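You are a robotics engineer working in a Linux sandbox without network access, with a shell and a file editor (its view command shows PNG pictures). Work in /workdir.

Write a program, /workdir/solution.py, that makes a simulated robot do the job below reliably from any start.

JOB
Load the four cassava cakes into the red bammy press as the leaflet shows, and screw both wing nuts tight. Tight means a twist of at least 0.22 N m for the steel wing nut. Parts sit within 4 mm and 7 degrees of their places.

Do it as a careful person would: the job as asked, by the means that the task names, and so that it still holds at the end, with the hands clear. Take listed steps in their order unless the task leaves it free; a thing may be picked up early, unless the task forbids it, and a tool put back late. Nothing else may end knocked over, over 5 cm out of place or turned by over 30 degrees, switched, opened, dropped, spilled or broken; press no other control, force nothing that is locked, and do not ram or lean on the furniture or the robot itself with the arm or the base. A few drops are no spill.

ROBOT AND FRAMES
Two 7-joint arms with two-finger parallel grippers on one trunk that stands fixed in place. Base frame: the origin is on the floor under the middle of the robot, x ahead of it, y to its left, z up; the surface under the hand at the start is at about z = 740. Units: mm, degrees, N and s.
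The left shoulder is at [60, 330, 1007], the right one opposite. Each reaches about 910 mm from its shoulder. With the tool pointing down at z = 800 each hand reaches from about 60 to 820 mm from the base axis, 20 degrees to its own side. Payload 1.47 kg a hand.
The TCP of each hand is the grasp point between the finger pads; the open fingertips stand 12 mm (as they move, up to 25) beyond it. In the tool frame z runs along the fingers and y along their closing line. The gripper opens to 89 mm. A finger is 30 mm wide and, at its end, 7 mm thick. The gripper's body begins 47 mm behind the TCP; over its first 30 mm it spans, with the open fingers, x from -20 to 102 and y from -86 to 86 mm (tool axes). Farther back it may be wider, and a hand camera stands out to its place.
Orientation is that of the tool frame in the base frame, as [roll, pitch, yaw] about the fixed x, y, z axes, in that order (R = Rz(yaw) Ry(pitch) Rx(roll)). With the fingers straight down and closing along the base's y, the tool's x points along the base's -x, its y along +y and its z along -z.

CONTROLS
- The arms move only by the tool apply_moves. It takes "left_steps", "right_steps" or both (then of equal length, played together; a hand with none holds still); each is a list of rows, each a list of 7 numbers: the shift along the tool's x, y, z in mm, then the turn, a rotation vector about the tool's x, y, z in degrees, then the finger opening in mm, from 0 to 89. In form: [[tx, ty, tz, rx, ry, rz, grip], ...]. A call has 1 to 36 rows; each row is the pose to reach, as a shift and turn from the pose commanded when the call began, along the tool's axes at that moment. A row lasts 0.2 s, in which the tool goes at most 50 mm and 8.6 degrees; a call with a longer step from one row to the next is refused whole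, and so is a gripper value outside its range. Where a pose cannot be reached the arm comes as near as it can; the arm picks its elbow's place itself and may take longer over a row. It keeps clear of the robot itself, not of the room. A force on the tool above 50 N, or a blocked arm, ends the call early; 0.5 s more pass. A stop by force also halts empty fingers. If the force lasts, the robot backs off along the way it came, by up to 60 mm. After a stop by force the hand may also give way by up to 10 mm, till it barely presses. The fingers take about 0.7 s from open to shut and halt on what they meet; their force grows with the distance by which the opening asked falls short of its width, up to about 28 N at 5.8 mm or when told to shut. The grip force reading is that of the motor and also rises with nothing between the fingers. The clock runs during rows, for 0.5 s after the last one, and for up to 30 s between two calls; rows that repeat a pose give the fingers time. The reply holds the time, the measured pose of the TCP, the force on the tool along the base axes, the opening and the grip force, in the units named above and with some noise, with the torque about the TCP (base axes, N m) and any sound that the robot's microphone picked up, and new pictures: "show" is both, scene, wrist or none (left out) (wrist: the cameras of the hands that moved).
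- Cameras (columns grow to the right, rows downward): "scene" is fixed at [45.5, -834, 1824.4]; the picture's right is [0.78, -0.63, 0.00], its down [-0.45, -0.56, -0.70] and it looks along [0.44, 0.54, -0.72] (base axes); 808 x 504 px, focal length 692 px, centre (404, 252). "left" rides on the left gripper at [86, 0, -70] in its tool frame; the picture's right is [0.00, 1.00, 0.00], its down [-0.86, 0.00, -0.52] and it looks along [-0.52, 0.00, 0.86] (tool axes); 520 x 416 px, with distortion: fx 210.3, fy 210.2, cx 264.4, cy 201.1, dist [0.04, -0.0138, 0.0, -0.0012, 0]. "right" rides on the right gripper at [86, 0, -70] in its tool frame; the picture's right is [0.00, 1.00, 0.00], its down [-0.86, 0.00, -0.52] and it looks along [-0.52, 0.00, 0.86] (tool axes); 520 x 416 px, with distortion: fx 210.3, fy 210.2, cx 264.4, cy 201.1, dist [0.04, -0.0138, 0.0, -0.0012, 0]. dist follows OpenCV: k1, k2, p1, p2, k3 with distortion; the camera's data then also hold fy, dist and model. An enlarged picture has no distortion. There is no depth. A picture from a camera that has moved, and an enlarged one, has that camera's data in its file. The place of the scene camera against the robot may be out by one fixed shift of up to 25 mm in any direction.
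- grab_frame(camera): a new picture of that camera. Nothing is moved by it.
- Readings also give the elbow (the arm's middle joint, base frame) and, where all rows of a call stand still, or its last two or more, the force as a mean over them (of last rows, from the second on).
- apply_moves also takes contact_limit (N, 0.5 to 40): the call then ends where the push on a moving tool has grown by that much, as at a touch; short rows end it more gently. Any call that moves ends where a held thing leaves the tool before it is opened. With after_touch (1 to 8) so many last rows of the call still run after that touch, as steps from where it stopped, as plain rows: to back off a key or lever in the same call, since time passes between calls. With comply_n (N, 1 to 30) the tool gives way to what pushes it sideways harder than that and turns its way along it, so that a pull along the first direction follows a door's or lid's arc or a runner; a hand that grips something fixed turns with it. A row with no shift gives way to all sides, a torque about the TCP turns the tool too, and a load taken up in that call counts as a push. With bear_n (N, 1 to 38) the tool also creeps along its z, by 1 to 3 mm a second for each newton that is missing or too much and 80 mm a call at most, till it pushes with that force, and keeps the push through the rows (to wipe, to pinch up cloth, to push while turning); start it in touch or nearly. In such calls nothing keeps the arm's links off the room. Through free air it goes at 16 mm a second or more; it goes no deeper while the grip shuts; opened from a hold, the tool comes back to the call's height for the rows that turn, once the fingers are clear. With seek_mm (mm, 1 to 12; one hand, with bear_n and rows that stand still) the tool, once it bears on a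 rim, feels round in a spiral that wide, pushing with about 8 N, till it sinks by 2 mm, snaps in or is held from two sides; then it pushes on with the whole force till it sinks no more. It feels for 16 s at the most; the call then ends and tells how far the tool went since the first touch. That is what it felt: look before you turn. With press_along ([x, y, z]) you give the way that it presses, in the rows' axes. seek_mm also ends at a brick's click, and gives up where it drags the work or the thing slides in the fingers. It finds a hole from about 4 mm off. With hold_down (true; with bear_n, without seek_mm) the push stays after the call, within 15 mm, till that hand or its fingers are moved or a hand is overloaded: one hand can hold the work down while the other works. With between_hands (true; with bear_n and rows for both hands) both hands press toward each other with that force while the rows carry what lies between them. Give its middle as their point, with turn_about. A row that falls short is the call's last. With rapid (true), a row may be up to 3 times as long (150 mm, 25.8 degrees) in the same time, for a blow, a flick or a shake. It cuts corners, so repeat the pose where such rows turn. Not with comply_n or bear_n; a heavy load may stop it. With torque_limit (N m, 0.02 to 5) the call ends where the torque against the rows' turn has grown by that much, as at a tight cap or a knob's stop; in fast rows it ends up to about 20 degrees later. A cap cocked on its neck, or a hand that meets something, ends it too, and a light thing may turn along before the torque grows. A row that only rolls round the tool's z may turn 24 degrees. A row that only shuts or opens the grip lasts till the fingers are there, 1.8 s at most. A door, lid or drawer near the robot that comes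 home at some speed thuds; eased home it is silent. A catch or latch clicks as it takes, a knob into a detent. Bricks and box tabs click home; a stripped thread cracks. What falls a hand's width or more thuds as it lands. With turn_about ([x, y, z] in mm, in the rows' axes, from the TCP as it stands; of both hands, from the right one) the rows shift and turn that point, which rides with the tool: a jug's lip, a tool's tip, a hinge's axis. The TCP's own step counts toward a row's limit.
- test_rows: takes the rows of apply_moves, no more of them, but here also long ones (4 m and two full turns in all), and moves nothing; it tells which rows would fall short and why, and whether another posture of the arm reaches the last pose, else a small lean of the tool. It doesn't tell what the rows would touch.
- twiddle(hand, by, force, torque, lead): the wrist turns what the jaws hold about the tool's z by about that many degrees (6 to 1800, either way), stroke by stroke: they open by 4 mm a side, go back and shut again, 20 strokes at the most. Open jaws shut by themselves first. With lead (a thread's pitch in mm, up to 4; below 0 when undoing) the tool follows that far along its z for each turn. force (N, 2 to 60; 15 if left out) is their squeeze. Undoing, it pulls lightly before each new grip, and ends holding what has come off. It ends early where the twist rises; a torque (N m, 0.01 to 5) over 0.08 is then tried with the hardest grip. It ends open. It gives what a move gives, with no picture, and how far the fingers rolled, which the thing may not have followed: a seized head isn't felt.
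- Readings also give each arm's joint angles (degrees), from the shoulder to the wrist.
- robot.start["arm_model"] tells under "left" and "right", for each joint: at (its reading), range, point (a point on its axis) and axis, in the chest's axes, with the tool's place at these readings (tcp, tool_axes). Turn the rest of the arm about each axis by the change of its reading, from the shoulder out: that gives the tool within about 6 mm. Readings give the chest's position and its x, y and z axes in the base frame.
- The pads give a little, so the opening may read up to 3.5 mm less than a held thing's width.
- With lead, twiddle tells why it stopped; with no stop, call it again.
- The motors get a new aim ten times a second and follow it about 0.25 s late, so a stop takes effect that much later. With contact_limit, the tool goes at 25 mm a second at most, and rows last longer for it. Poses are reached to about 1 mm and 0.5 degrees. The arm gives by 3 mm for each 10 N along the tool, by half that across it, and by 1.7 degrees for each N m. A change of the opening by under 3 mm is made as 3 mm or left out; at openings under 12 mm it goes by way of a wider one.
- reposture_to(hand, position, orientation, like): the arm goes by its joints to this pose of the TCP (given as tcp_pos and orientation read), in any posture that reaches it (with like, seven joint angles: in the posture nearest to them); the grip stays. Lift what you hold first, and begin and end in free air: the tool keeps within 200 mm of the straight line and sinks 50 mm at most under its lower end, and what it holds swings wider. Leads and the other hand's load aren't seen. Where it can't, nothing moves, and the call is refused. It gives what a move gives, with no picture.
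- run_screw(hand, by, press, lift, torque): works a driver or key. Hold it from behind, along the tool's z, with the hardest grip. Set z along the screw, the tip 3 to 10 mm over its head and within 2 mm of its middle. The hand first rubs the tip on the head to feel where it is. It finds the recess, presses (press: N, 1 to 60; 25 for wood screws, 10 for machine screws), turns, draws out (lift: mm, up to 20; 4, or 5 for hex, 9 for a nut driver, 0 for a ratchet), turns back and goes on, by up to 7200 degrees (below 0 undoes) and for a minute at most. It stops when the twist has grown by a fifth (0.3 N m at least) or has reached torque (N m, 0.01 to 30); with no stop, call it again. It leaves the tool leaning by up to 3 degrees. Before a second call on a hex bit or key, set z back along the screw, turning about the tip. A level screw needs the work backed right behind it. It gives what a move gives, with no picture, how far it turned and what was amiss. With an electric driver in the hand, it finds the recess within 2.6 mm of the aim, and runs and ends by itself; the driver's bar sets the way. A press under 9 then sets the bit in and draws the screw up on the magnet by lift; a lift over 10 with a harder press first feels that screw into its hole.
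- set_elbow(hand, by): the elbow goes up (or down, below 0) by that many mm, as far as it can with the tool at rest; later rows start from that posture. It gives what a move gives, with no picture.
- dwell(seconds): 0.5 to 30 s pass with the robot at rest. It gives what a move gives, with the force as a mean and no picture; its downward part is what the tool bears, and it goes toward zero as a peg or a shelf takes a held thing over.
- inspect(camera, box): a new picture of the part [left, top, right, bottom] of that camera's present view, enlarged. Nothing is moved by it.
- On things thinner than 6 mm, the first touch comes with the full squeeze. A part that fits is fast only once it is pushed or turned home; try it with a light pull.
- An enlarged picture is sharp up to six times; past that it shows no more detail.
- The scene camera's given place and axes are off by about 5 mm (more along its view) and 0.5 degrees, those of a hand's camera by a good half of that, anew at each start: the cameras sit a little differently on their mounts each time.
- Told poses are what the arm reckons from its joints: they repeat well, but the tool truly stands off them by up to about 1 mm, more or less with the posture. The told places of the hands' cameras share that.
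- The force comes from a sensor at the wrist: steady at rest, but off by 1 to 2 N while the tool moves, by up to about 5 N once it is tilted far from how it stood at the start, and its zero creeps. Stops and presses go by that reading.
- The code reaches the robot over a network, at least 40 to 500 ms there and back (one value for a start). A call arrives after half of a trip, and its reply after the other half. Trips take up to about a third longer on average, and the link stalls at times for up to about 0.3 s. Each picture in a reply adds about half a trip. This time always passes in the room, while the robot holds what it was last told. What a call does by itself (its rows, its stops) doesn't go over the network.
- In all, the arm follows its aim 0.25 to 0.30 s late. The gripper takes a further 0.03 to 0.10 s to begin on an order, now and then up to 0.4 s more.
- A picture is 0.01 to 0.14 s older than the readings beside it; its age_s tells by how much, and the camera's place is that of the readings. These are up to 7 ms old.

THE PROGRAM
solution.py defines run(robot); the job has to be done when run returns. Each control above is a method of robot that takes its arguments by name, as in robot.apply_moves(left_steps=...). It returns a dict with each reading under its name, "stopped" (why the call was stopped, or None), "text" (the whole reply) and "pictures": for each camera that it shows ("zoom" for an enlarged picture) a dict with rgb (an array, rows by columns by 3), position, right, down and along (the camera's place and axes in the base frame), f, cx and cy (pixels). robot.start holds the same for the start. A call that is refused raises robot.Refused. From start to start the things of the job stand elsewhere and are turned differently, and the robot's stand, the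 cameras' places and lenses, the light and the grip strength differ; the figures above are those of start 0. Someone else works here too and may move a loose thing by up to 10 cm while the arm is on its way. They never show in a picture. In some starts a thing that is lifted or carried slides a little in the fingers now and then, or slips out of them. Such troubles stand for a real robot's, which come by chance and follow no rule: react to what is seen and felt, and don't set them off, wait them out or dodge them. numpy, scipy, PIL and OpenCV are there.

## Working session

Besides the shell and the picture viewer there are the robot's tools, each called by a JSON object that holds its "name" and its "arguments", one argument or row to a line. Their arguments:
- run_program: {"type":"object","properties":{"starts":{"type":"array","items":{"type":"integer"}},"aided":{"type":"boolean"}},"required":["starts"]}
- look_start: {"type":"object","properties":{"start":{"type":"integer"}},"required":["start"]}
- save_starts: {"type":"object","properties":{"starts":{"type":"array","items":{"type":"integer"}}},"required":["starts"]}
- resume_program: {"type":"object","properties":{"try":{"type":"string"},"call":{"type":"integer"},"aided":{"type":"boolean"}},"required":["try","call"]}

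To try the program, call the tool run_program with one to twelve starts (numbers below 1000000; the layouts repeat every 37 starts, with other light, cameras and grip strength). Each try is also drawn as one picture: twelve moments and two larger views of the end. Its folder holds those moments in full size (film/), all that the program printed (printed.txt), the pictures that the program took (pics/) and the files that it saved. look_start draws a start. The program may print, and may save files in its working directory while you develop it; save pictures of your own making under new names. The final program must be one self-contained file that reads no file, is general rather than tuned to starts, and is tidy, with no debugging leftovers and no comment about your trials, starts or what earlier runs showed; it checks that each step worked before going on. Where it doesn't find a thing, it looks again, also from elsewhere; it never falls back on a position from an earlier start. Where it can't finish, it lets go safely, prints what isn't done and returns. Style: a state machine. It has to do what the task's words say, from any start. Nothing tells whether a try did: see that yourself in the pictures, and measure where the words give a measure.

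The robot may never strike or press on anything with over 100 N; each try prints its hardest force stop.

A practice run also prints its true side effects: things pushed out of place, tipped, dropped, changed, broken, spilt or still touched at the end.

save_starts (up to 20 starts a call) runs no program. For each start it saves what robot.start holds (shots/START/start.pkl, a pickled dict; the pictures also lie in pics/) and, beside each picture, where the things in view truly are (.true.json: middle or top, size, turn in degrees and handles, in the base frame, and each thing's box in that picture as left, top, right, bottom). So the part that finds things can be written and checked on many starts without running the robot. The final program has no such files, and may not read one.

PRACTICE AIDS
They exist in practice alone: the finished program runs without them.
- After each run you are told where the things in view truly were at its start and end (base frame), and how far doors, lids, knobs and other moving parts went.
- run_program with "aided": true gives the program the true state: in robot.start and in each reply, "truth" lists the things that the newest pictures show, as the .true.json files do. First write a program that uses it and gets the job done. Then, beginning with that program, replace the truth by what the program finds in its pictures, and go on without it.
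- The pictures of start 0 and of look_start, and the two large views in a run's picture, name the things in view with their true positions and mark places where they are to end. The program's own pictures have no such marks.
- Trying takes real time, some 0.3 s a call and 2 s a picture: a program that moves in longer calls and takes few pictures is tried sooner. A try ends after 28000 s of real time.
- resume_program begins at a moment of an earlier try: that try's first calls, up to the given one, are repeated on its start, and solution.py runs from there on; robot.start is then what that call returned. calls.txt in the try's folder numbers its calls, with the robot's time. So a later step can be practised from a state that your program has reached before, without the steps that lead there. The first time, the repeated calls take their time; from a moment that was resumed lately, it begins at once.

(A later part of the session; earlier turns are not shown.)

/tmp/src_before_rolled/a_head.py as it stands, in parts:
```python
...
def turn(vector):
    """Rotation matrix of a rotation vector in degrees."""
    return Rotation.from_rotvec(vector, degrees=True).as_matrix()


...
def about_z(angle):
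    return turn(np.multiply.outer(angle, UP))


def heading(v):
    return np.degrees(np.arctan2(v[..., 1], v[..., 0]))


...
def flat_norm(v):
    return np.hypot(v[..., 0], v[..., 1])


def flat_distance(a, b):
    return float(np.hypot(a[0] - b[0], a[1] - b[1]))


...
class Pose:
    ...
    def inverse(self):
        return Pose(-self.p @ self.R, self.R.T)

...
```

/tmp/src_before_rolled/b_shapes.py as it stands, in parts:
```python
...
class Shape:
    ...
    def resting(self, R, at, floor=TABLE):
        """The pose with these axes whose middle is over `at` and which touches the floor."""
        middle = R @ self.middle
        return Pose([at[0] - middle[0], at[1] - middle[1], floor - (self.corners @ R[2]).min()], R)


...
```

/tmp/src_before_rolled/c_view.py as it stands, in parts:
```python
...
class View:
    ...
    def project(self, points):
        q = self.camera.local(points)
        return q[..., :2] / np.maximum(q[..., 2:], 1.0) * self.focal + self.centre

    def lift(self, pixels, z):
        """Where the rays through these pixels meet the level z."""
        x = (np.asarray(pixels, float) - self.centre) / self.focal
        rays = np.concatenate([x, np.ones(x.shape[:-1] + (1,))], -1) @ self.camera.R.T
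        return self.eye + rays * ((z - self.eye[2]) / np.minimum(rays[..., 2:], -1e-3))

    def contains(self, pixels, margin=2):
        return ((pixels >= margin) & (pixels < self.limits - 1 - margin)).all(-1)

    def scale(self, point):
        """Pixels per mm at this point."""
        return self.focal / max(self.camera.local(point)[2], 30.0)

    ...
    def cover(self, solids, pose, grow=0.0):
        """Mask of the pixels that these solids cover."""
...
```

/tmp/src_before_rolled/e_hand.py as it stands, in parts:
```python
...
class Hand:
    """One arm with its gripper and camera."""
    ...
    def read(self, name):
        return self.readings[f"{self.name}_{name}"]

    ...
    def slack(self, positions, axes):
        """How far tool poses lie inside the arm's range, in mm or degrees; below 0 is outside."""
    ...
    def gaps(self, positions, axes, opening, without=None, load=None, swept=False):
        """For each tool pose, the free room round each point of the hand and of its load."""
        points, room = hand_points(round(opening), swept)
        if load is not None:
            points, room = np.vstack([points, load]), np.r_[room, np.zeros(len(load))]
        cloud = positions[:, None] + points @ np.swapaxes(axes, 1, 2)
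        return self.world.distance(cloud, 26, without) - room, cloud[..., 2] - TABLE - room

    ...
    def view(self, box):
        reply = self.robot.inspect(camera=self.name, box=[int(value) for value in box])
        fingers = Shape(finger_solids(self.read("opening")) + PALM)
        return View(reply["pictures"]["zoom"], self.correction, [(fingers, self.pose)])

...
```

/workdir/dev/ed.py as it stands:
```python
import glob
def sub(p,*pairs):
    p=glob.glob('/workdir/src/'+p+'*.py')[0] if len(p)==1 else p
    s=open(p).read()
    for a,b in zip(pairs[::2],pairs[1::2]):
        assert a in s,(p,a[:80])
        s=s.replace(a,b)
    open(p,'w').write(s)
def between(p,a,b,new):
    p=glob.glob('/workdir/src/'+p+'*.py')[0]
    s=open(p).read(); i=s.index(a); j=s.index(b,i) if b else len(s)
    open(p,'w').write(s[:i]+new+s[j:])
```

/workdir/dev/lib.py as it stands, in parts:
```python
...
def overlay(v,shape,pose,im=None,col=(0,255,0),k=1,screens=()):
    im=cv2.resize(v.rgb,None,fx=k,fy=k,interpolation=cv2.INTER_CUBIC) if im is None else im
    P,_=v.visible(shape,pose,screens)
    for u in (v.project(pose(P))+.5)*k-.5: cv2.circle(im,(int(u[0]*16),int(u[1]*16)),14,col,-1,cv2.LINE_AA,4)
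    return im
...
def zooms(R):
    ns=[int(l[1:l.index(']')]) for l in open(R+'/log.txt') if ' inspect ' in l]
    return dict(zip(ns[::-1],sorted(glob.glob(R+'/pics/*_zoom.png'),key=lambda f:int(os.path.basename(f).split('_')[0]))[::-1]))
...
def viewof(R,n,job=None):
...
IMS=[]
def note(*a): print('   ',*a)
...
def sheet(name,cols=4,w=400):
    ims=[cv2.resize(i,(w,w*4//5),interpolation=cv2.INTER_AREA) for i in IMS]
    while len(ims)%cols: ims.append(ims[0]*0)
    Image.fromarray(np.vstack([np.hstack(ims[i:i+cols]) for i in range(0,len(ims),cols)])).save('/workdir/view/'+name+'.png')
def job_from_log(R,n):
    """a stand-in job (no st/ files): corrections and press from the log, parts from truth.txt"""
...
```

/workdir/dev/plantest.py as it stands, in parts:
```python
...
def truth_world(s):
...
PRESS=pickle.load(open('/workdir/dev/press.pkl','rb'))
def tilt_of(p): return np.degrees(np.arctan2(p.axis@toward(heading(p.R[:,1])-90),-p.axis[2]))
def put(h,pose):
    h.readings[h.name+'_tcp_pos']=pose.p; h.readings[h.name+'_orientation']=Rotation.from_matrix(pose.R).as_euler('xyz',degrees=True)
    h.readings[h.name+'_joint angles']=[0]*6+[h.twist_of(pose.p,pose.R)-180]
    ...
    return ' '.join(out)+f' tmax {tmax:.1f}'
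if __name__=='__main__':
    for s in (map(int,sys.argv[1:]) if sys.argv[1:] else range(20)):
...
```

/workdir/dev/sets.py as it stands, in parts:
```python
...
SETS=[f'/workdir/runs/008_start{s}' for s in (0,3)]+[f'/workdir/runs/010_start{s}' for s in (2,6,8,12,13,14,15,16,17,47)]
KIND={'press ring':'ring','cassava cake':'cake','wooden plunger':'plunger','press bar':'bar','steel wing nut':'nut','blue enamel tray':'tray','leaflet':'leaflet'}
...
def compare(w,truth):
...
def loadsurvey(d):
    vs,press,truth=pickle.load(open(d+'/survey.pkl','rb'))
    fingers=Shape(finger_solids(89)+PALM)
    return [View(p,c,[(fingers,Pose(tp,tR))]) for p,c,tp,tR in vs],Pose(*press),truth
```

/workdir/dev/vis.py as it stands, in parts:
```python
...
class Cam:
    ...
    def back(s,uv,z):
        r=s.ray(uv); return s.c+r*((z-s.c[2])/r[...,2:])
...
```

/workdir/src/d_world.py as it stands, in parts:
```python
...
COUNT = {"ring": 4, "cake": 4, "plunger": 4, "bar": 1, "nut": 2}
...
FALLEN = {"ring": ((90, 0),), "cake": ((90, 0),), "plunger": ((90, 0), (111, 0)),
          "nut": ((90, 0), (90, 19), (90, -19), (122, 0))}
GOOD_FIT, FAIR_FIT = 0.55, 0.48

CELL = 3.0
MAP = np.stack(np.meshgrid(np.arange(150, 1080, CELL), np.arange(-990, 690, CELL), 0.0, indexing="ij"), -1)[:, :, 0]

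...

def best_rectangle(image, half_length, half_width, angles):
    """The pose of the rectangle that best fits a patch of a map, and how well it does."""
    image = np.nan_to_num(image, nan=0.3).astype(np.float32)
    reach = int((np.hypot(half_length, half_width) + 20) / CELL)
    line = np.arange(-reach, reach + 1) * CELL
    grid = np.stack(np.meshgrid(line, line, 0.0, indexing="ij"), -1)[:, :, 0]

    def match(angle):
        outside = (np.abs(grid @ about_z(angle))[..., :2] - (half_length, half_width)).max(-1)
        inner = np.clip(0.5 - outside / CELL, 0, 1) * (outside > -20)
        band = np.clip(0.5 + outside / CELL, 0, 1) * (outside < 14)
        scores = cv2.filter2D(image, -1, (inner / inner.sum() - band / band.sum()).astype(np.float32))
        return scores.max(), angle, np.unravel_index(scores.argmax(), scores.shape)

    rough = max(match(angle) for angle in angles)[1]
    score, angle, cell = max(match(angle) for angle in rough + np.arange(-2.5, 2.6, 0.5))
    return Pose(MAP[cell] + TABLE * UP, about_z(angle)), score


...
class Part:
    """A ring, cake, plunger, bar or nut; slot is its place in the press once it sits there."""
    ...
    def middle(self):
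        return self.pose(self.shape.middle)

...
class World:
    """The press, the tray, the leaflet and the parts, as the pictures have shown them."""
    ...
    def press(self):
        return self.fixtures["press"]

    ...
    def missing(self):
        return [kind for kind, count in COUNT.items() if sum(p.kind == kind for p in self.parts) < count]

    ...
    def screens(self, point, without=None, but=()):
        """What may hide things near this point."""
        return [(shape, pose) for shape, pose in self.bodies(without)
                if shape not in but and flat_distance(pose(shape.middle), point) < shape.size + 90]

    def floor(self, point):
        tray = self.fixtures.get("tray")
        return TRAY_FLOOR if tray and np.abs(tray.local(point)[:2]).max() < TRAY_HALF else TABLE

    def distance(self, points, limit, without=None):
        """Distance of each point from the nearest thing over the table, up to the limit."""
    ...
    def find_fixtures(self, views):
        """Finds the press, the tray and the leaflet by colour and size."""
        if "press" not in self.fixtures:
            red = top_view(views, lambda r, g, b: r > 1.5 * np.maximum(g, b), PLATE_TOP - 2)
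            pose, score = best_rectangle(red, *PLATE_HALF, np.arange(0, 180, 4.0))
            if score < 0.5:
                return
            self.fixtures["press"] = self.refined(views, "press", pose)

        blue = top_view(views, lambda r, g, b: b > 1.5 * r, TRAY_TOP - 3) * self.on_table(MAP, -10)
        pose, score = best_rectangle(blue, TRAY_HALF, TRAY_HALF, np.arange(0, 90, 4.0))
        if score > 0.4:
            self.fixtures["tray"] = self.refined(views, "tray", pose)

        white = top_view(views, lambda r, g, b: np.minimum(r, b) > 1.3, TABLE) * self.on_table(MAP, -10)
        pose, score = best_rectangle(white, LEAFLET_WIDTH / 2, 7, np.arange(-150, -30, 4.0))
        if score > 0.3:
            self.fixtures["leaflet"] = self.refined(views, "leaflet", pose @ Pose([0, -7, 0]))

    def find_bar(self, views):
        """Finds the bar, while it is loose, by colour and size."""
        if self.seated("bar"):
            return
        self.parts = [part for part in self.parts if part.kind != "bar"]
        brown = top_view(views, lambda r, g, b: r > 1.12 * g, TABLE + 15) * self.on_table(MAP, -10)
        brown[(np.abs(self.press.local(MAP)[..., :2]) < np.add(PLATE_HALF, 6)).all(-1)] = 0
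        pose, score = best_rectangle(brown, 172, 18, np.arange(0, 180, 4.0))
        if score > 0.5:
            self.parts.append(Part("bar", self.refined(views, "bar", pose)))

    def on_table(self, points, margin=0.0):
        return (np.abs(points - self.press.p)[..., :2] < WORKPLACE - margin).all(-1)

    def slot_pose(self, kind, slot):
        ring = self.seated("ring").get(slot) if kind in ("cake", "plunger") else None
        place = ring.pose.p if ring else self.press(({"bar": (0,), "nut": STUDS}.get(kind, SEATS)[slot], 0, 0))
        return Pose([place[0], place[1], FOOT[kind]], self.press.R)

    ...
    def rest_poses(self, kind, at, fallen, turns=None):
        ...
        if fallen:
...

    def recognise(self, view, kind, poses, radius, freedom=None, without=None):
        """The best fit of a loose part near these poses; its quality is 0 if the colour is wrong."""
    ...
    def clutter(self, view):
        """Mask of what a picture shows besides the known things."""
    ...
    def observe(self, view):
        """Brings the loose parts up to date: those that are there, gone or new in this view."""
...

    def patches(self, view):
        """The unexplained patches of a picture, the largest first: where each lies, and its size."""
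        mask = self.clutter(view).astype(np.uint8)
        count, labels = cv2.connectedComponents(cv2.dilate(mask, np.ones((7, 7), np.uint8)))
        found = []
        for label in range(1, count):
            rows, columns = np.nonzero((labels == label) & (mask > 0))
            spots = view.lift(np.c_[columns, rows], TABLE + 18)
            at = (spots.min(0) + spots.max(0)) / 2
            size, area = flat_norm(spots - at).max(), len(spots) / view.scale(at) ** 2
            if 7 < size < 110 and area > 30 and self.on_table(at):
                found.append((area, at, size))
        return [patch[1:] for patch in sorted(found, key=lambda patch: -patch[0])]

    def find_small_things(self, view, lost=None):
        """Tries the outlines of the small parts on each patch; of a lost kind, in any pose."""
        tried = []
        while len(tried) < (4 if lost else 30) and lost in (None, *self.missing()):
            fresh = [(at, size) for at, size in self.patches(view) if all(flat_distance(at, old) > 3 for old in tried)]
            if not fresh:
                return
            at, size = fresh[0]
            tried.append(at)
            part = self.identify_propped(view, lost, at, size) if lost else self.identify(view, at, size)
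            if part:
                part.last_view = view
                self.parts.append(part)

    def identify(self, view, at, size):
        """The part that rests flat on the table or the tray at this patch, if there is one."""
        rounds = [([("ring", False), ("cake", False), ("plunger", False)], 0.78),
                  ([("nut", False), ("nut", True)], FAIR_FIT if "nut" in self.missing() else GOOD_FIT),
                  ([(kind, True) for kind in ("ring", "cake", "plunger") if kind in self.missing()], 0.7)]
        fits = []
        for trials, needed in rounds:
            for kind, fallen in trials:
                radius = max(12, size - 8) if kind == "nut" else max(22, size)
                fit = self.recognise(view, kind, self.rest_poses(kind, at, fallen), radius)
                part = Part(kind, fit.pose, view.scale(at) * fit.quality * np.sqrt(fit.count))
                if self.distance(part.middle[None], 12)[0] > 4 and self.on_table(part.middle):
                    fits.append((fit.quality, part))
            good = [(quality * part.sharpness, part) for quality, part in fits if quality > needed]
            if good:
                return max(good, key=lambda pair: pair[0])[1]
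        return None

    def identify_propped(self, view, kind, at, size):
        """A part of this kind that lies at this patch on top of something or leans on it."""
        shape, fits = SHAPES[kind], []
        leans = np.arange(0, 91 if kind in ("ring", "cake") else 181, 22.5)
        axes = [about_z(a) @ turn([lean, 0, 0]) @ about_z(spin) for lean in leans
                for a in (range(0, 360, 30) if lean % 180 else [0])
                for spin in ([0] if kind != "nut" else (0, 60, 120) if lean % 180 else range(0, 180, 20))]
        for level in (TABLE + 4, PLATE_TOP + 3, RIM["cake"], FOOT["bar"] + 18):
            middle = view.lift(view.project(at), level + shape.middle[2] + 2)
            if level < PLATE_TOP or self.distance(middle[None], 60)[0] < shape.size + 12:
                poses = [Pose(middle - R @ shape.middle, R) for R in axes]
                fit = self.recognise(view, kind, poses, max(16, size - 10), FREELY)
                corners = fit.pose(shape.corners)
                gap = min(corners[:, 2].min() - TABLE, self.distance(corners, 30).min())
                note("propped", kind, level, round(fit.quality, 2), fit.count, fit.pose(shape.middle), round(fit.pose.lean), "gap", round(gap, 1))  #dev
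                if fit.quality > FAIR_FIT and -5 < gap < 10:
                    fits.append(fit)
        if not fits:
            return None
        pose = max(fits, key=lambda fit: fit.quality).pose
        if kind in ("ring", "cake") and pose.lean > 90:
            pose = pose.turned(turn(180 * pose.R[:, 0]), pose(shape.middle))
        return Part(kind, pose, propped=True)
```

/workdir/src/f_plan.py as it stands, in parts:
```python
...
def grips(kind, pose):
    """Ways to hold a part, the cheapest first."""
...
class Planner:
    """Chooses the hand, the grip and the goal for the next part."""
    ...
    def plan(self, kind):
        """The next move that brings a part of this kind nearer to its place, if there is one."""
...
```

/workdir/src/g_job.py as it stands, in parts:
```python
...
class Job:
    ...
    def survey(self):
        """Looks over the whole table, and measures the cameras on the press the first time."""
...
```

```bash
cd /workdir && cat > dev/surveytest.py <<'E'
exec(open('/workdir/dev/sets.py').read())
def perceive(views,press):
    w=World(); w.fixtures['press']=press
    w.find_fixtures(views); w.find_bar(views)
    for v in views: w.observe(v)
    m=w.missing()
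    for v,k in product(views,m):
        if k!='bar': w.find_small_things(v,k)
    return w,m
for d in (sys.argv[1:] if sys.argv[1:]!=['old'] else SETS):
    t=time.time()
    if os.path.exists(d+'/survey.pkl'): views,press,truth=loadsurvey(d)
    else:
        job=job_from_log(d,0); ns=sorted(zooms(d))[:12]; views=[viewof(d,n,job) for n in ns]; press=job.world.press
        T={int(l.split()[0]):eval(l.split(' ',1)[1]) for l in open(d+'/truth.txt')}; truth=[]; back={k.split()[-1]:k for k in KIND}
        for n in ns:
            for a,c,y,tl in T.get(n,[]):
                if a in back and all(flat_distance(q['centre'],c)>3 or q['name']!=back[a] for q in truth): truth.append(dict(name=back[a],centre=c,yaw=y,tilt=tl))
    w,m=perceive(views,press); print(d[-11:],m,compare(w,truth),f'{time.time()-t:.0f}s',flush=True)
E
(python dev/surveytest.py old > /tmp/o1 2>&1 & python dev/surveytest.py runs/020* runs/021* runs/022_start{48,49,88} runs/025_start{44,81,86} >/tmp/o2 2>&1; wait); cat /tmp/o1 /tmp/o2
```

```text
Traceback (most recent call last):
  File "/workdir/dev/surveytest.py", line 14, in <module>
    job=job_from_log(d,0); ns=sorted(zooms(d))[:12]; views=[viewof(d,n,job) for n in ns]; press=job.world.press
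  File "<string>", line 76, in job_from_log
FileNotFoundError: [Errno 2] No such file or directory: '/workdir/runs/008_start0/log.txt'
020_start13 [] maxerr 3.3 leaflet off 148.5 0.0 15s
020_start14 [] maxerr 2.1 leaflet off 148.7 0.0; FALSE nut [717. 204. 749.] lean 91 16s
/020_start3 [] maxerr 4.1 leaflet off 148.5 0.0; FALSE nut [487. 251. 749.] lean 90 18s
/020_start6 [] maxerr 2.6 leaflet off 148.6 0.0 15s
021_start38 [] maxerr 1.5 leaflet off 160.5 -3.0; FALSE nut [736. 216. 749.] lean 88; FALSE nut [ 855. -318.  748.] lean 129; FALSE nut [ 854. -287.  748.] lean 130 18s
021_start40 [] maxerr 3.7 leaflet off 145.5 0.0; FALSE nut [473. 257. 749.] lean 87 16s
021_start45 [] maxerr 1.8 leaflet off 152.3 -7.9 24s
021_start46 [] maxerr 1.5 leaflet off 156.5 -4.9; FALSE nut [ 621. -505.  752.] lean 120 30s
021_start50 [] maxerr 2.9 leaflet off 151.5 0.0 23s
021_start51 [] maxerr 4.5 leaflet off 148.7 0.0; FALSE nut [737. 213. 748.] lean 117 18s
021_start54 [] maxerr 2.1 leaflet off 148.5 0.0 24s
021_start56 [] maxerr 2.9 leaflet off 4.4 -0.1; FALSE nut [825.  13. 748.] lean 126; FALSE nut [825.  49. 748.] lean 126 24s
022_start48 [] maxerr 2.0 leaflet off 146.5 1.0 19s
022_start49 [] maxerr 2.1 leaflet off 145.9 0.0; FALSE nut [ 514. -593.  752.] lean 115 13s
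022_start88 [] maxerr 1.6 leaflet off 148.7 0.0; FALSE nut [736. 208. 751.] lean 0 24s
025_start44 [] maxerr 1.9 leaflet off 148.7 0.0 26s
025_start81 [] maxerr 3.7 leaflet off 148.5 0.0 27s
025_start86 [] maxerr 2.7 leaflet off 148.6 0.0; FALSE nut [ 507. -598.  752.] lean 116 27s
```

```bash
cd /workdir && python - <<'E'
import sys; sys.path.insert(0,'dev')
from ed import *
sub('d','''FAIR_FIT if "nut" in self.missing() else GOOD_FIT),''','''GOOD_FIT),''',
'''def best_rectangle(image, half_length, half_width, angles):
    """The pose of the rectangle that best fits a patch of a map, and how well it does."""''',
'''def best_rectangle(image, half_length, half_width, angles, allowed=True):
    """The pose of the rectangle that best fits a patch of a map, its middle where allowed, and how well it does."""''',
'''.astype(np.float32))
        return scores.max()''','''.astype(np.float32)) * allowed
        return scores.max()''',
'''TRAY_TOP - 3) * self.on_table(MAP, -10)
        pose, score = best_rectangle(blue, TRAY_HALF, TRAY_HALF, np.arange(0, 90, 4.0))''','''TRAY_TOP - 3)
        pose, score = best_rectangle(blue, TRAY_HALF, TRAY_HALF, np.arange(0, 90, 4.0), self.on_table(MAP, 40))''',
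'''TABLE) * self.on_table(MAP, -10)
        pose, score = best_rectangle(white, LEAFLET_WIDTH / 2, 7, np.arange(-150, -30, 4.0))''','''TABLE)
        pose, score = best_rectangle(white, LEAFLET_WIDTH / 2, 7, np.arange(-150, -30, 4.0), self.on_table(MAP, 40))''',
'''TABLE + 15) * self.on_table(MAP, -10)''','''TABLE + 15)''',
'''best_rectangle(brown, 172, 18, np.arange(0, 180, 4.0))''','''best_rectangle(brown, 172, 18, np.arange(0, 180, 4.0), self.on_table(MAP, 10))''',
'''        """A part of this kind that lies at this patch on top of something or leans on it."""
        shape, fits = SHAPES[kind], []
''','''        """A lost part at this patch: one that shows only faintly, lies on top of something or leans on it."""
        shape, fits = SHAPES[kind], []
        flat = max((self.recognise(view, kind, self.rest_poses(kind, at, fallen), max(16, size - 10))
                    for fallen in (False, True)), key=lambda fit: fit.quality)
        if flat.quality > FAIR_FIT and self.distance(flat.pose(shape.middle)[None], 12)[0] > 4:
            return Part(kind, flat.pose)
''','identify_propped','identify_lost')
E
ls runs/010_start2 runs/008_start0 | head -20; ls runs/*/survey.pkl
sed -i 's#if os.path.exists(d+./survey.pkl.): views,press,truth=loadsurvey(d)#if os.path.exists(d+"/survey.pkl"): views,press,truth=loadsurvey(d)\n    elif not os.path.exists(d+"/log.txt"): continue#' dev/surveytest.py
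(python dev/surveytest.py old runs/020* > /tmp/o1 2>&1; python dev/surveytest.py old >/tmp/o1 2>&1;  python dev/surveytest.py runs/020* runs/025_start{44,81,86} >>/tmp/o1 2>&1 & python dev/surveytest.py  runs/021* runs/022_start{48,49,88} >/tmp/o2 2>&1; wait); cat /tmp/o1 /tmp/o2
```

```text
runs/008_start0:
calls.txt
film
film.png
pics
printed.txt
solution.py
truth.pkl

runs/010_start2:
calls.txt
film
film.png
pics
printed.txt
solution.py
truth.pkl
runs/011_start13/survey.pkl
runs/011_start15/survey.pkl
020_start13 [] maxerr 3.3  18s
    propped ring 744.0 0.0 85 [799.95 -99.35 764.02] 46 gap -19.0
020_start14 ['ring'] maxerr 2.1 MISS ring [713. 216.] t0; leaflet off 7.4 -0.1; FALSE nut [710. 204. 748.] lean 124; FALSE nut [735. 210. 748.] lean 117; FALSE ring [679. 215. 758.] lean 0 23s
/020_start3 [] maxerr 4.1  16s
/020_start6 [] maxerr 2.6  18s
025_start44 [] maxerr 1.9  21s
025_start81 [] maxerr 3.7 leaflet off 5.1 -0.4 28s
025_start86 [] maxerr 2.7  26s
021_start38 [] maxerr 1.5 FALSE nut [736. 216. 749.] lean 88 12s
021_start40 [] maxerr 3.7  16s
021_start45 [] maxerr 1.8  22s
021_start46 [] maxerr 1.5 FALSE nut [ 621. -505.  752.] lean 120 29s
021_start50 [] maxerr 2.9  20s
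021_start51 [] maxerr 4.5 leaflet off 5.5 -0.2; FALSE nut [737. 213. 748.] lean 117 23s
021_start54 [] maxerr 2.1 leaflet off 4.6 -0.0 22s
021_start56 [] maxerr 2.9 leaflet off 4.4 -0.1; FALSE nut [825.  13. 748.] lean 126; FALSE nut [825.  49. 748.] lean 126 23s
022_start48 [] maxerr 2.0 leaflet off 9.9 -0.3 17s
022_start49 [] maxerr 2.1  12s
022_start88 [] maxerr 1.6  24s
```

```bash
cd /workdir && cat > /tmp/t6.py <<'E'
exec(open('/workdir/dev/sets.py').read())
for d,ats in (('runs/020_start14',[(710,204),(679,215),(735,210)]),('runs/021_start46',[(621,-505)]),('runs/021_start56',[(825,13)]),('runs/021_start38',[(736,216)])):
    job=job_from_log(d,0); ns=sorted(zooms(d))[:12]; views=[viewof(d,n,job) for n in ns]
    w=World(); w.fixtures['press']=job.world.press; w.find_fixtures(views); w.find_bar(views)
    for i,v in enumerate(views):
        before=list(w.parts); w.observe(v)
        for p in w.parts:
            if p not in before and any(flat_distance(p.middle,a)<12 for a in ats):
                f=v.fit(p.shape,p.pose,SLIDING,w.screens(p.middle,p)); print(d,i,p.kind,p.middle.round(),round(p.pose.lean),round(f.quality,2),f.count,v.project(p.middle).round())
                im=overlay(v,p.shape,p.pose,k=3); im=cv2.copyMakeBorder(im,300,300,300,300,0); c=(v.project(p.middle)*3).astype(int)+300; IMS.append(im[c[1]-240:c[1]+240,c[0]-300:c[0]+300])
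sheet('a',4,380)
E
python /tmp/t6.py
```

```text
runs/020_start14 0 nut [710. 204. 748.] 124 0.55 96 [407. 412.]
runs/020_start14 2 nut [736. 211. 748.] 116 0.6 117 [502. 183.]
runs/021_start46 11 nut [ 621. -505.  752.] 120 0.0 0 [163. 308.]
runs/021_start56 7 nut [825.  13. 748.] 126 0.57 162 [222. 235.]
runs/021_start38 2 nut [747. 220. 748.] 121 0.64 92 [510. 187.]
```

View /workdir/view/a.png

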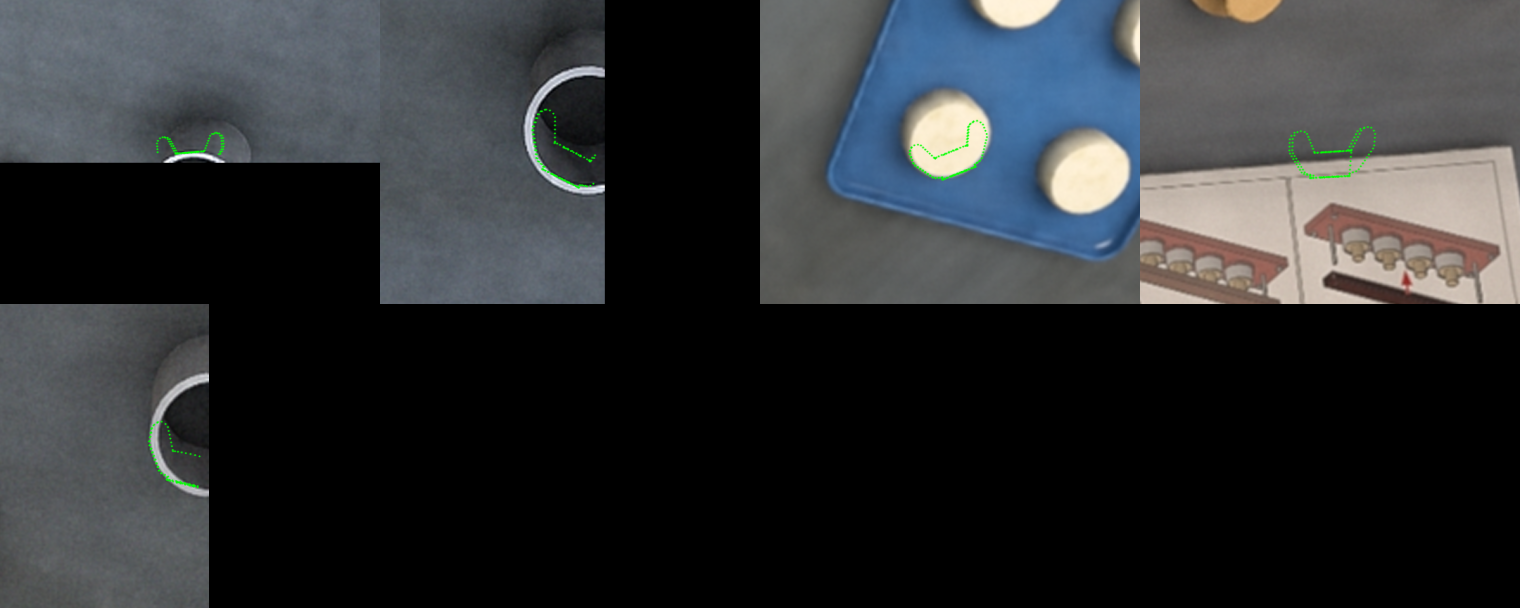

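```bash
cd /workdir && python - <<'E'
import sys; sys.path.insert(0,'dev')
from ed import *
between('d','    def patches','    def identify_lost','''    def patches(self, view):
        """The unexplained patches of a picture, the largest first."""
        mask = self.clutter(view).astype(np.uint8)
        count, labels = cv2.connectedComponents(cv2.dilate(mask, np.ones((7, 7), np.uint8)))
        found = []
        for label in range(1, count):
            pixels = np.nonzero((labels == label) & (mask > 0))
            spots = view.lift(np.c_[pixels[::-1]], TABLE + 18)
            at = (spots.min(0) + spots.max(0)) / 2
            patch = Patch(at, flat_norm(spots - at).max(), len(spots) / view.scale(at) ** 2, pixels)
            if 7 < patch.size < 110 and patch.area > 30 and self.on_table(at):
                found.append(patch)
        return sorted(found, key=lambda patch: -patch.area)

    def find_small_things(self, view, lost=None):
        """Tries the outlines of the small parts on each patch; of a lost kind, in any pose."""
        tried = []
        while len(tried) < (4 if lost else 30) and lost in (None, *self.missing()):
            fresh = [patch for patch in self.patches(view) if all(flat_distance(patch.at, old) > 3 for old in tried)]
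            if not fresh:
                return
            tried.append(fresh[0].at)
            part = self.identify_lost(view, lost, fresh[0]) if lost else self.identify(view, fresh[0])
            if part:
                part.last_view = view
                self.parts.append(part)

    def flat_fit(self, view, patch, kind, fallen):
        """The fit of a part that rests on the table or the tray at this patch; of quality 0 if it cannot be."""
        shape, radius = SHAPES[kind], max(12, patch.size - 8) if kind == "nut" else max(22, patch.size)
        fit = self.recognise(view, kind, self.rest_poses(kind, patch.at, fallen), radius)
        middle = fit.pose(shape.middle)
        possible = self.distance(middle[None], 12)[0] > 4 and self.on_table(middle)
        if kind == "nut":
            # Its small outline also fits a piece of a larger thing, so it has to explain the patch.
            if fit.quality > FAIR_FIT: note("explains", round(fit.quality, 2), round(view.cover(shape.solids, fit.pose, 4)[patch.pixels].mean(), 2), middle.round(), view.contains(view.project(fit.pose(shape.corners))).all())  #dev
            possible = (possible and view.contains(view.project(fit.pose(shape.corners))).all()
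                        and view.cover(shape.solids, fit.pose, 4)[patch.pixels].mean() > 0.7)
        return fit._replace(quality=fit.quality * possible)

    def identify(self, view, patch):
        """The part that rests flat at this patch, if there is one."""
        rounds = [([("ring", False), ("cake", False), ("plunger", False)], 0.78),
                  ([("nut", False), ("nut", True)], GOOD_FIT),
                  ([(kind, True) for kind in ("ring", "cake", "plunger") if kind in self.missing()], 0.7)]
        fits = []
        for trials, needed in rounds:
            fits += [(kind, self.flat_fit(view, patch, kind, fallen)) for kind, fallen in trials]
            good = [(kind, fit) for kind, fit in fits if fit.quality > needed]
            if good:
                kind, fit = max(good, key=lambda pair: pair[1].quality ** 4 * pair[1].count)
                return Part(kind, fit.pose, view.scale(patch.at) * fit.quality * np.sqrt(fit.count))
        return None

''')
between('d','    def identify_lost','        leans = ','''    def identify_lost(self, view, kind, patch):
        """A lost part at this patch: one that shows only faintly, lies on top of something or leans on it."""
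        flat = max((self.flat_fit(view, patch, kind, fallen) for fallen in (False, True)), key=lambda fit: fit.quality)
        if flat.quality > FAIR_FIT:
            return Part(kind, flat.pose)
        shape, fits = SHAPES[kind], []
''')
sub('d','view.lift(view.project(at), level','view.lift(view.project(patch.at), level','max(16, size - 10), FREELY','max(16, patch.size - 10), FREELY',
'GOOD_FIT, FAIR_FIT = 0.55, 0.48\n','GOOD_FIT, FAIR_FIT = 0.55, 0.48\n\nPatch = namedtuple("Patch", "at size area pixels")\n')
E
(python dev/surveytest.py runs/020* runs/025_start{44,81,86} runs/022_start{48,49} >/tmp/o1 2>&1 & python dev/surveytest.py  runs/021* runs/022_start88 >/tmp/o2 2>&1; wait); cat /tmp/o1 /tmp/o2 | sed 's/explains//' | tr -s ' ' | awk '/start/{print; next}{printf "%s;", $0}' | cut -c1-420
```

```text
 0.61 0.9 [852. 145. 749.] True; 0.48 1.0 [854. 6. 748.] True; 0.8 1.0 [ 780. -326. 751.] True; 0.53 0.79 [ 781. -323. 749.] True;020_start13 [] maxerr 3.3 18s
 0.55 0.99 [710. 204. 748.] False; 0.55 0.68 [723. 205. 749.] False; 0.57 0.98 [767. 99. 749.] True; 0.76 0.94 [ 495. -472. 749.] True; 0.69 0.68 [ 810. -417. 749.] True; 0.58 1.0 [ 675. -350. 749.] True;020_start14 [] maxerr 2.1 leaflet off 7.4 -0.1 22s
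 0.52 0.64 [489. 255. 749.] True; 0.55 1.0 [788. 118. 748.] True; 0.69 0.97 [826. 307. 749.] True; 0.5 0.51 [ 639. -324. 753.] True; 0.49 0.55 [ 557. -330. 753.] True; 0.75 1.0 [ 738. -275. 751.] True; 0.52 0.05 [ 802. -270. 749.] True;/020_start3 [] maxerr 4.1 26s
 0.9 1.0 [ 486. -147. 749.] True; 0.5 0.65 [ 610. -494. 755.] True; 0.85 1.0 [ 716. -405. 751.] True;/020_start6 [] maxerr 2.6 25s
 0.7 0.98 [511. 137. 749.] True; 0.56 0.97 [ 707. -448. 749.] False; 0.58 1.0 [646. 90. 749.] True; 0.68 1.0 [ 705. -451. 751.] True; 0.54 0.24 [ 486. -629. 752.] False;025_start44 [] maxerr 1.9 28s
 0.76 0.95 [509. 137. 749.] True; 0.73 0.36 [509. 137. 749.] True; 0.51 0.29 [ 541. -530. 753.] True; 0.66 0.99 [ 703. -452. 751.] True; 0.53 0.74 [ 789. -362. 748.] True; 0.52 0.21 [ 484. -628. 752.] False; 0.5 0.38 [ 495. -629. 752.] True; 0.48 1.0 [ 812. -426. 749.] True;025_start81 [] maxerr 3.7 leaflet off 5.1 -0.4 35s
 0.49 0.43 [641. 15. 748.] True; 0.61 0.39 [689. 128. 748.] True; 0.68 0.95 [717. -5. 749.] True; 0.54 0.51 [ 513. -590. 753.] False; 0.74 1.0 [ 717. -398. 751.] True; 0.5 0.82 [788. -96. 748.] True; 0.53 0.42 [716. -6. 749.] True; 0.54 0.45 [ 509. -597. 752.] True;025_start86 [] maxerr 2.7 32s
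 0.57 0.39 [729. 48. 748.] True; 0.51 0.33 [616. 160. 748.] True; 0.75 0.91 [ 515. -105. 749.] True; 0.51 0.82 [436. 248. 749.] False; 0.48 0.45 [ 610. -486. 753.] True; 0.57 0.48 [ 642. -410. 753.] True; 0.61 0.33 [374. 75. 748.] True; 0.68 1.0 [ 740. -352. 751.] True;022_start48 [] maxerr 2.0 leaflet off 9.9 -0.3 28s
 0.56 0.41 [690. 129. 748.] True; 0.73 0.87 [718. -5. 749.] True; 0.5 0.53 [ 515. -583. 753.] False; 0.74 1.0 [ 720. -396. 751.] True; 0.48 0.44 [ 510. -595. 752.] True;022_start49 [] maxerr 2.1 17s
 0.64 1.0 [748. 64. 749.] False; 0.65 0.58 [747. 220. 748.] False; 0.66 1.0 [750. 63. 749.] True; 0.82 1.0 [ 726. -348. 751.] True;021_start38 [] maxerr 1.5 14s
 0.54 0.68 [480. 257. 749.] False; 0.68 0.95 [822. 305. 749.] True; 0.53 0.55 [ 568. -414. 753.] True; 0.49 0.56 [ 647. -405. 753.] True; 0.49 0.54 [ 638. -323. 753.] True; 0.56 0.55 [ 559. -332. 753.] True; 0.79 1.0 [ 738. -274. 751.] True;021_start40 [] maxerr 3.7 19s
 0.75 0.98 [777. 60. 749.] True; 0.49 0.51 [ 622. -478. 753.] True; 0.59 0.49 [ 657. -388. 753.] True; 0.56 0.63 [ 701. -498. 753.] False; 0.59 1.0 [586. -73. 749.] True; 0.83 1.0 [ 784. -329. 751.] True; 0.48 0.62 [857. 18. 748.] True;021_start45 [] maxerr 1.8 30s
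 0.62 0.95 [682. 210. 749.] True; 0.61 0.66 [553. 279. 751.] True; 0.55 0.26 [ 586. -424. 753.] True; 0.59 0.29 [ 645. -403. 753.] True; 0.5 0.49 [ 603. -509. 753.] True; 0.54 0.99 [ 749. -318. 749.] True; 0.55 0.92 [ 748. -319. 749.] True; 0.55 0.38 [ 621. -505. 752.] True;021_start46 [] maxerr 1.5 36s
 0.6 0.93 [854. 147. 749.] True; 0.63 0.62 [ 713. -560. 753.] False; 0.54 0.52 [ 685. -462. 755.] True; 0.77 1.0 [ 778. -327. 751.] True;021_start50 [] maxerr 2.9 25s
 0.55 0.55 [737. 213. 748.] False; 0.57 0.95 [769. 101. 749.] True; 0.72 0.97 [ 496. -470. 749.] True; 0.48 1.0 [ 704. -530. 751.] True; 0.48 1.0 [ 720. -585. 749.] False; 0.63 0.58 [ 497. -472. 749.] True;021_start51 [] maxerr 4.5 leaflet off 5.5 -0.2 30s
 0.79 0.97 [508. 266. 749.] False; 0.81 0.93 [508. 266. 749.] True; 0.79 0.21 [508. 266. 749.] True; 0.63 1.0 [ 688. -330. 749.] True; 0.59 1.0 [ 685. -327. 749.] True; 0.49 0.57 [ 625. -437. 749.] False;021_start54 [] maxerr 2.1 leaflet off 4.6 -0.0 28s
 0.75 1.0 [763. 175. 749.] True; 0.54 0.28 [ 615. -400. 753.] True; 0.61 0.35 [ 669. -370. 753.] True; 0.54 0.51 [ 643. -481. 753.] True; 0.54 1.0 [485. 74. 749.] True; 0.63 1.0 [ 724. -252. 749.] True; 0.56 0.67 [825. 13. 748.] True; 0.57 0.79 [825. 49. 748.] True;021_start56 [] maxerr 2.9 leaflet off 4.4 -0.1; FALSE nut [825. 49. 748.] lean 126 30s
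 0.56 0.45 [558. 135. 749.] True; 0.52 0.55 [737. 212. 748.] False; 0.5 0.97 [769. 99. 749.] True; 0.48 0.28 [ 562. -558. 753.] True; 0.49 0.28 [ 657. -525. 753.] True; 0.51 0.49 [ 657. -525. 753.] True; 0.61 0.96 [ 495. -472. 749.] True; 0.53 0.4 [577. 160. 749.] True; 0.56 0.89 [421. 18. 749.] True; 0.52 0.55 [ 707. -548. 751.] True; 0.6 0.96 [768. 100. 749.] True;022_start88 [] maxerr 1.6 38s
```

```bash
cd /workdir && python - <<'E'
import sys; sys.path.insert(0,'dev')
from ed import *
sub('d','[patch.pixels].mean() > 0.7)','[patch.pixels].mean() > 0.8)')
s=open('src/d_world.py').read(); s=''.join(l for l in s.splitlines(True) if 'note("explains"' not in l); open('src/d_world.py','w').write(s)
E
cat > dev/nuttest.py <<'E'
exec(open('/workdir/dev/plantest.py').read().split("if __name__")[0])
rng=np.random.default_rng(int(sys.argv[1])); nut=SHAPES['nut']
for k in range(int(sys.argv[2])):
    s=rng.integers(20); w,st=truth_world(s); w.parts=[]
    for kind in ('ring','cake','plunger','bar'):
        for i in range(COUNT[kind]): w.parts.append(Part(kind,w.slot_pose(kind,i),slot=i))
    lean,roll=FALLEN['nut'][rng.integers(4)]
    while 1:
        at=np.array([rng.uniform(330,870),w.press.p[1]+rng.uniform(-450,450),750])
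        if w.distance(at[None],60)[0]>35 and w.floor(at)==740: break
    a=rng.uniform(0,360); part=Part('nut',nut.resting(about_z(a)@turn([lean,0,0])@about_z(roll),at)); w.parts.append(part)
    rd=dict(st); hands=[Hand(None,n,rd,w) for n in('right','left')]; pl=Planner(w,hands)
    for h in hands: put(h,h.parking)
    t=time.time(); m=pl.plan('nut'); txt='NONE'
    if m:
        P=m.place@m.pick.inverse()@part.pose; txt=f"c{m.cost:.0f} {m.hand.name[0]} w{m.width:.0f} t{tilt_of(m.pick):.0f}/{tilt_of(m.place):.0f} rest{P.lean:.0f} drop{P(nut.corners)[:,2].min()-740:.0f}"
    print(PRESS[s],at[:2].round(),lean,roll,round(a),'free',round(w.distance(at[None],99,part)[0]),txt,f'{time.time()-t:.0f}s',flush=True)
E
(python dev/nuttest.py 1 22 > /tmp/o1 & python dev/nuttest.py 2 22 > /tmp/o2; wait); cat /tmp/o1 /tmp/o2 | sort -k5,6
```

```text
(592, -212) [ 393. -101.] 90 0 280 free 99 c36 l w40 t5/-58 rest27 drop0 2s
(662, -141) [ 513. -120.] 90 -19 78 free 99 c76 r w37 t0/-60 rest30 drop13 2s
(592, -212) [ 721. -175.] 122 0 100 free 73 c65 r w40 t-10/-42 rest90 drop2 3s
(592, -283) [ 493. -181.] 90 19 103 free 51 c127 r w37 t-10/45 rest35 drop15 0s
(662, -141) [ 781. -244.] 122 0 351 free 71 c156 r w40 t30/-58 rest34 drop8 1s
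(592, -212) [ 691. -281.] 90 19 228 free 51 c100 r w37 t5/-59 rest30 drop9 2s
(592, -212) [ 699. -310.] 122 0 67 free 59 c44 r w40 t-0/-32 rest90 drop5 3s
(662, -141) [ 756. -318.] 90 19 163 free 46 c88 r w37 t0/-60 rest30 drop13 0s
(592, -71) [ 548. -338.] 90 0 94 free 89 c40 r w40 t5/-58 rest27 drop0 1s
(592, -141) [ 333. -355.] 90 19 152 free 99 c84 r w37 t5/-59 rest30 drop9 2s
(592, -283) [ 744. -367.] 90 -19 71 free 52 c82 r w37 t0/0 rest90 drop1 1s
(662, -212) [ 571. -375.] 122 0 18 free 43 c189 r w40 t-45/42 rest35 drop4 1s
(592, -71) [ 843. -391.] 90 -19 342 free 99 NONE 2s
(662, -141) [ 482. -397.] 122 0 230 free 99 c151 r w40 t38/-58 rest26 drop8 1s
(662, -141) [ 755. -419.] 90 -19 289 free 99 c92 r w37 t5/-59 rest30 drop9 2s
(592, -71) [ 777. -422.] 90 0 21 free 99 c131 r w37 t-5/-60 rest34 drop12 1s
(592, -71) [ 705. -425.] 90 19 38 free 99 c86 r w37 t0/-60 rest30 drop13 1s
(662, -141) [ 850. -456.] 122 0 174 free 99 NONE 10s
(662, -141) [ 737. -458.] 90 -19 295 free 99 c88 r w37 t0/-60 rest30 drop13 1s
(592, -212) [ 723. -493.] 90 -19 20 free 71 c86 r w37 t-0/-60 rest30 drop13 0s
(662, -141) [ 780. -502.] 90 0 162 free 99 c118 r w37 t20/-58 rest27 drop12 2s
(592, -71) [ 754. -509.] 122 0 107 free 99 c60 r w40 t-5/-37 rest90 drop5 2s
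(592, -212) [ 334. -529.] 90 19 76 free 99 c87 r w37 t5/-59 rest30 drop9 1s
(592, -141) [ 630. -553.] 90 -19 107 free 99 c81 r w37 t0/-59 rest34 drop11 1s
(592, -212) [ 825. -626.] 90 -19 190 free 99 c174 r w37 t-38/43 rest21 drop15 0s
(592, -141) [364. 152.] 122 0 59 free 99 c145 r w40 t30/-58 rest34 drop8 2s
(592, -212) [343. -56.] 122 0 331 free 99 c140 l w40 t30/-58 rest34 drop8 1s
(592, -71) [463. 171.] 122 0 76 free 81 c146 l w40 t30/-58 rest34 drop8 1s
(592, -71) [481. -84.] 122 0 353 free 63 c140 l w40 t30/-58 rest34 drop8 1s
(592, -71) [661. 225.] 122 0 179 free 99 c148 l w40 t30/-58 rest34 drop8 1s
(662, -141) [334. -10.] 122 0 259 free 99 c40 r w40 t-0/-32 rest90 drop5 1s
(592, -212) [345.  16.] 90 -19 194 free 99 c84 r w37 t-0/-60 rest30 drop13 1s
(662, -212) [470.  94.] 90 -19 183 free 99 c80 r w37 t0/-59 rest34 drop11 2s
(592, -212) [374. 108.] 90 0 310 free 99 c40 l w40 t10/-58 rest22 drop0 2s
(592, -71) [428.  22.] 90 0 41 free 99 c36 r w40 t5/-58 rest27 drop0 2s
(592, -71) [650. 255.] 90 0 158 free 99 c42 l w40 t5/-58 rest27 drop0 2s
(662, -141) [351.  41.] 90 0 164 free 99 c40 r w40 t5/-58 rest27 drop0 3s
(592, -141) [364. -14.] 90 19 307 free 99 c78 r w37 t-0/-60 rest30 drop13 2s
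(592, -141) [501.  31.] 90 19 64 free 43 c113 l w37 t0/-60 rest30 drop17 0s
(592, -141) [685. -85.] 90 19 54 free 45 c134 r w37 t10/-59 rest27 drop11 1s
(592, -212) [606. 140.] 90 19 279 free 99 c113 r w37 t10/-59 rest27 drop16 1s
(662, -141) [491. 142.] 90 19 33 free 99 c81 l w37 t0/-59 rest34 drop11 2s
(662, -212) [559.  83.] 90 19 147 free 99 c78 l w37 t-0/-60 rest30 drop13 2s
(662, -212) [604. 206.] 90 19 82 free 99 c82 l w37 t-0/-60 rest30 drop13 1s
```

```bash
cd /workdir && cat > /tmp/t7.py <<'E'
exec(open('/workdir/dev/plantest.py').read().split("if __name__")[0])
nut=SHAPES['nut']
for press,at,lean,roll,a in (((662,-141),(850,-456),122,0,174),((592,-71),(843,-391),90,-19,342)):
    s=[k for k,v in PRESS.items() if v==press][0]; w,st=truth_world(s); w.parts=[]; at=np.array([*at,750.]); print('tray',w.fixtures['tray'].p)
    part=Part('nut',nut.resting(about_z(float(a))@turn([lean,0,0])@about_z(roll),at)); w.parts.append(part)
    rd=dict(st); hands=[Hand(None,n,rd,w) for n in('right','left')]; h=hands[0]
    rows=[]
    for g in grips('nut',part.pose):
        T=part.pose@g.tool; sl=min(h.slack(T.p,T.R),h.slack(T.p+105*UP,T.R)); ar,ab=h.gaps(T.p[None],T.R[None],g.width+14,part)
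        rows.append((round(float(sl)),round(g.width),round(tilt_of(T)),round(heading(T.R[:,1])-90),round(ar.min(),1),round(ab.min(),1)))
    print(sorted(rows)[::-1][:8])
E
python /tmp/t7.py | sed 's/np.float64//g'
```

```text
Traceback (most recent call last):
  File "/tmp/t7.py", line 4, in <module>
    s=[k for k,v in PRESS.items() if v==press][0]; w,st=truth_world(s); w.parts=[]; at=np.array([*at,750.]); print('tray',w.fixtures['tray'].p)
                                                                                                                          ~~~~~~~~~~^^^^^^^^
KeyError: 'tray'
```

```bash
cd /workdir && sed -i "s/; print('tray',w.fixtures\['tray'\].p)//" /tmp/t7.py; python /tmp/t7.py | sed 's/np.float64//g'
```

```text
[(-8, 35, 30, -51, (12.0), (1.6)), (-8, 35, -30, -231, (12.0), (1.6)), (-13, 35, 30, 39, (12.0), (1.6)), (-13, 35, -30, -141, (12.0), (1.6)), (-16, 37, 45, -67, (10.9), (-7.3)), (-16, 37, -45, -247, (10.9), (1.4)), (-18, 30, 20, 17, (12.0), (1.3)), (-18, 30, -20, -163, (12.0), (1.3))]
[(-28, 37, 45, -74, (-28.8), (-7.3)), (-28, 37, -45, -254, (-28.8), (1.4)), (-31, 37, 38, -74, (-20.6), (1.5)), (-31, 37, -38, -254, (-20.6), (1.5)), (-35, 23, 10, -18, (12.0), (2.3)), (-35, 23, -10, -198, (12.0), (2.3)), (-39, 37, 30, -74, (-17.5), (1.7)), (-39, 37, -30, -254, (-17.5), (1.7))]
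```

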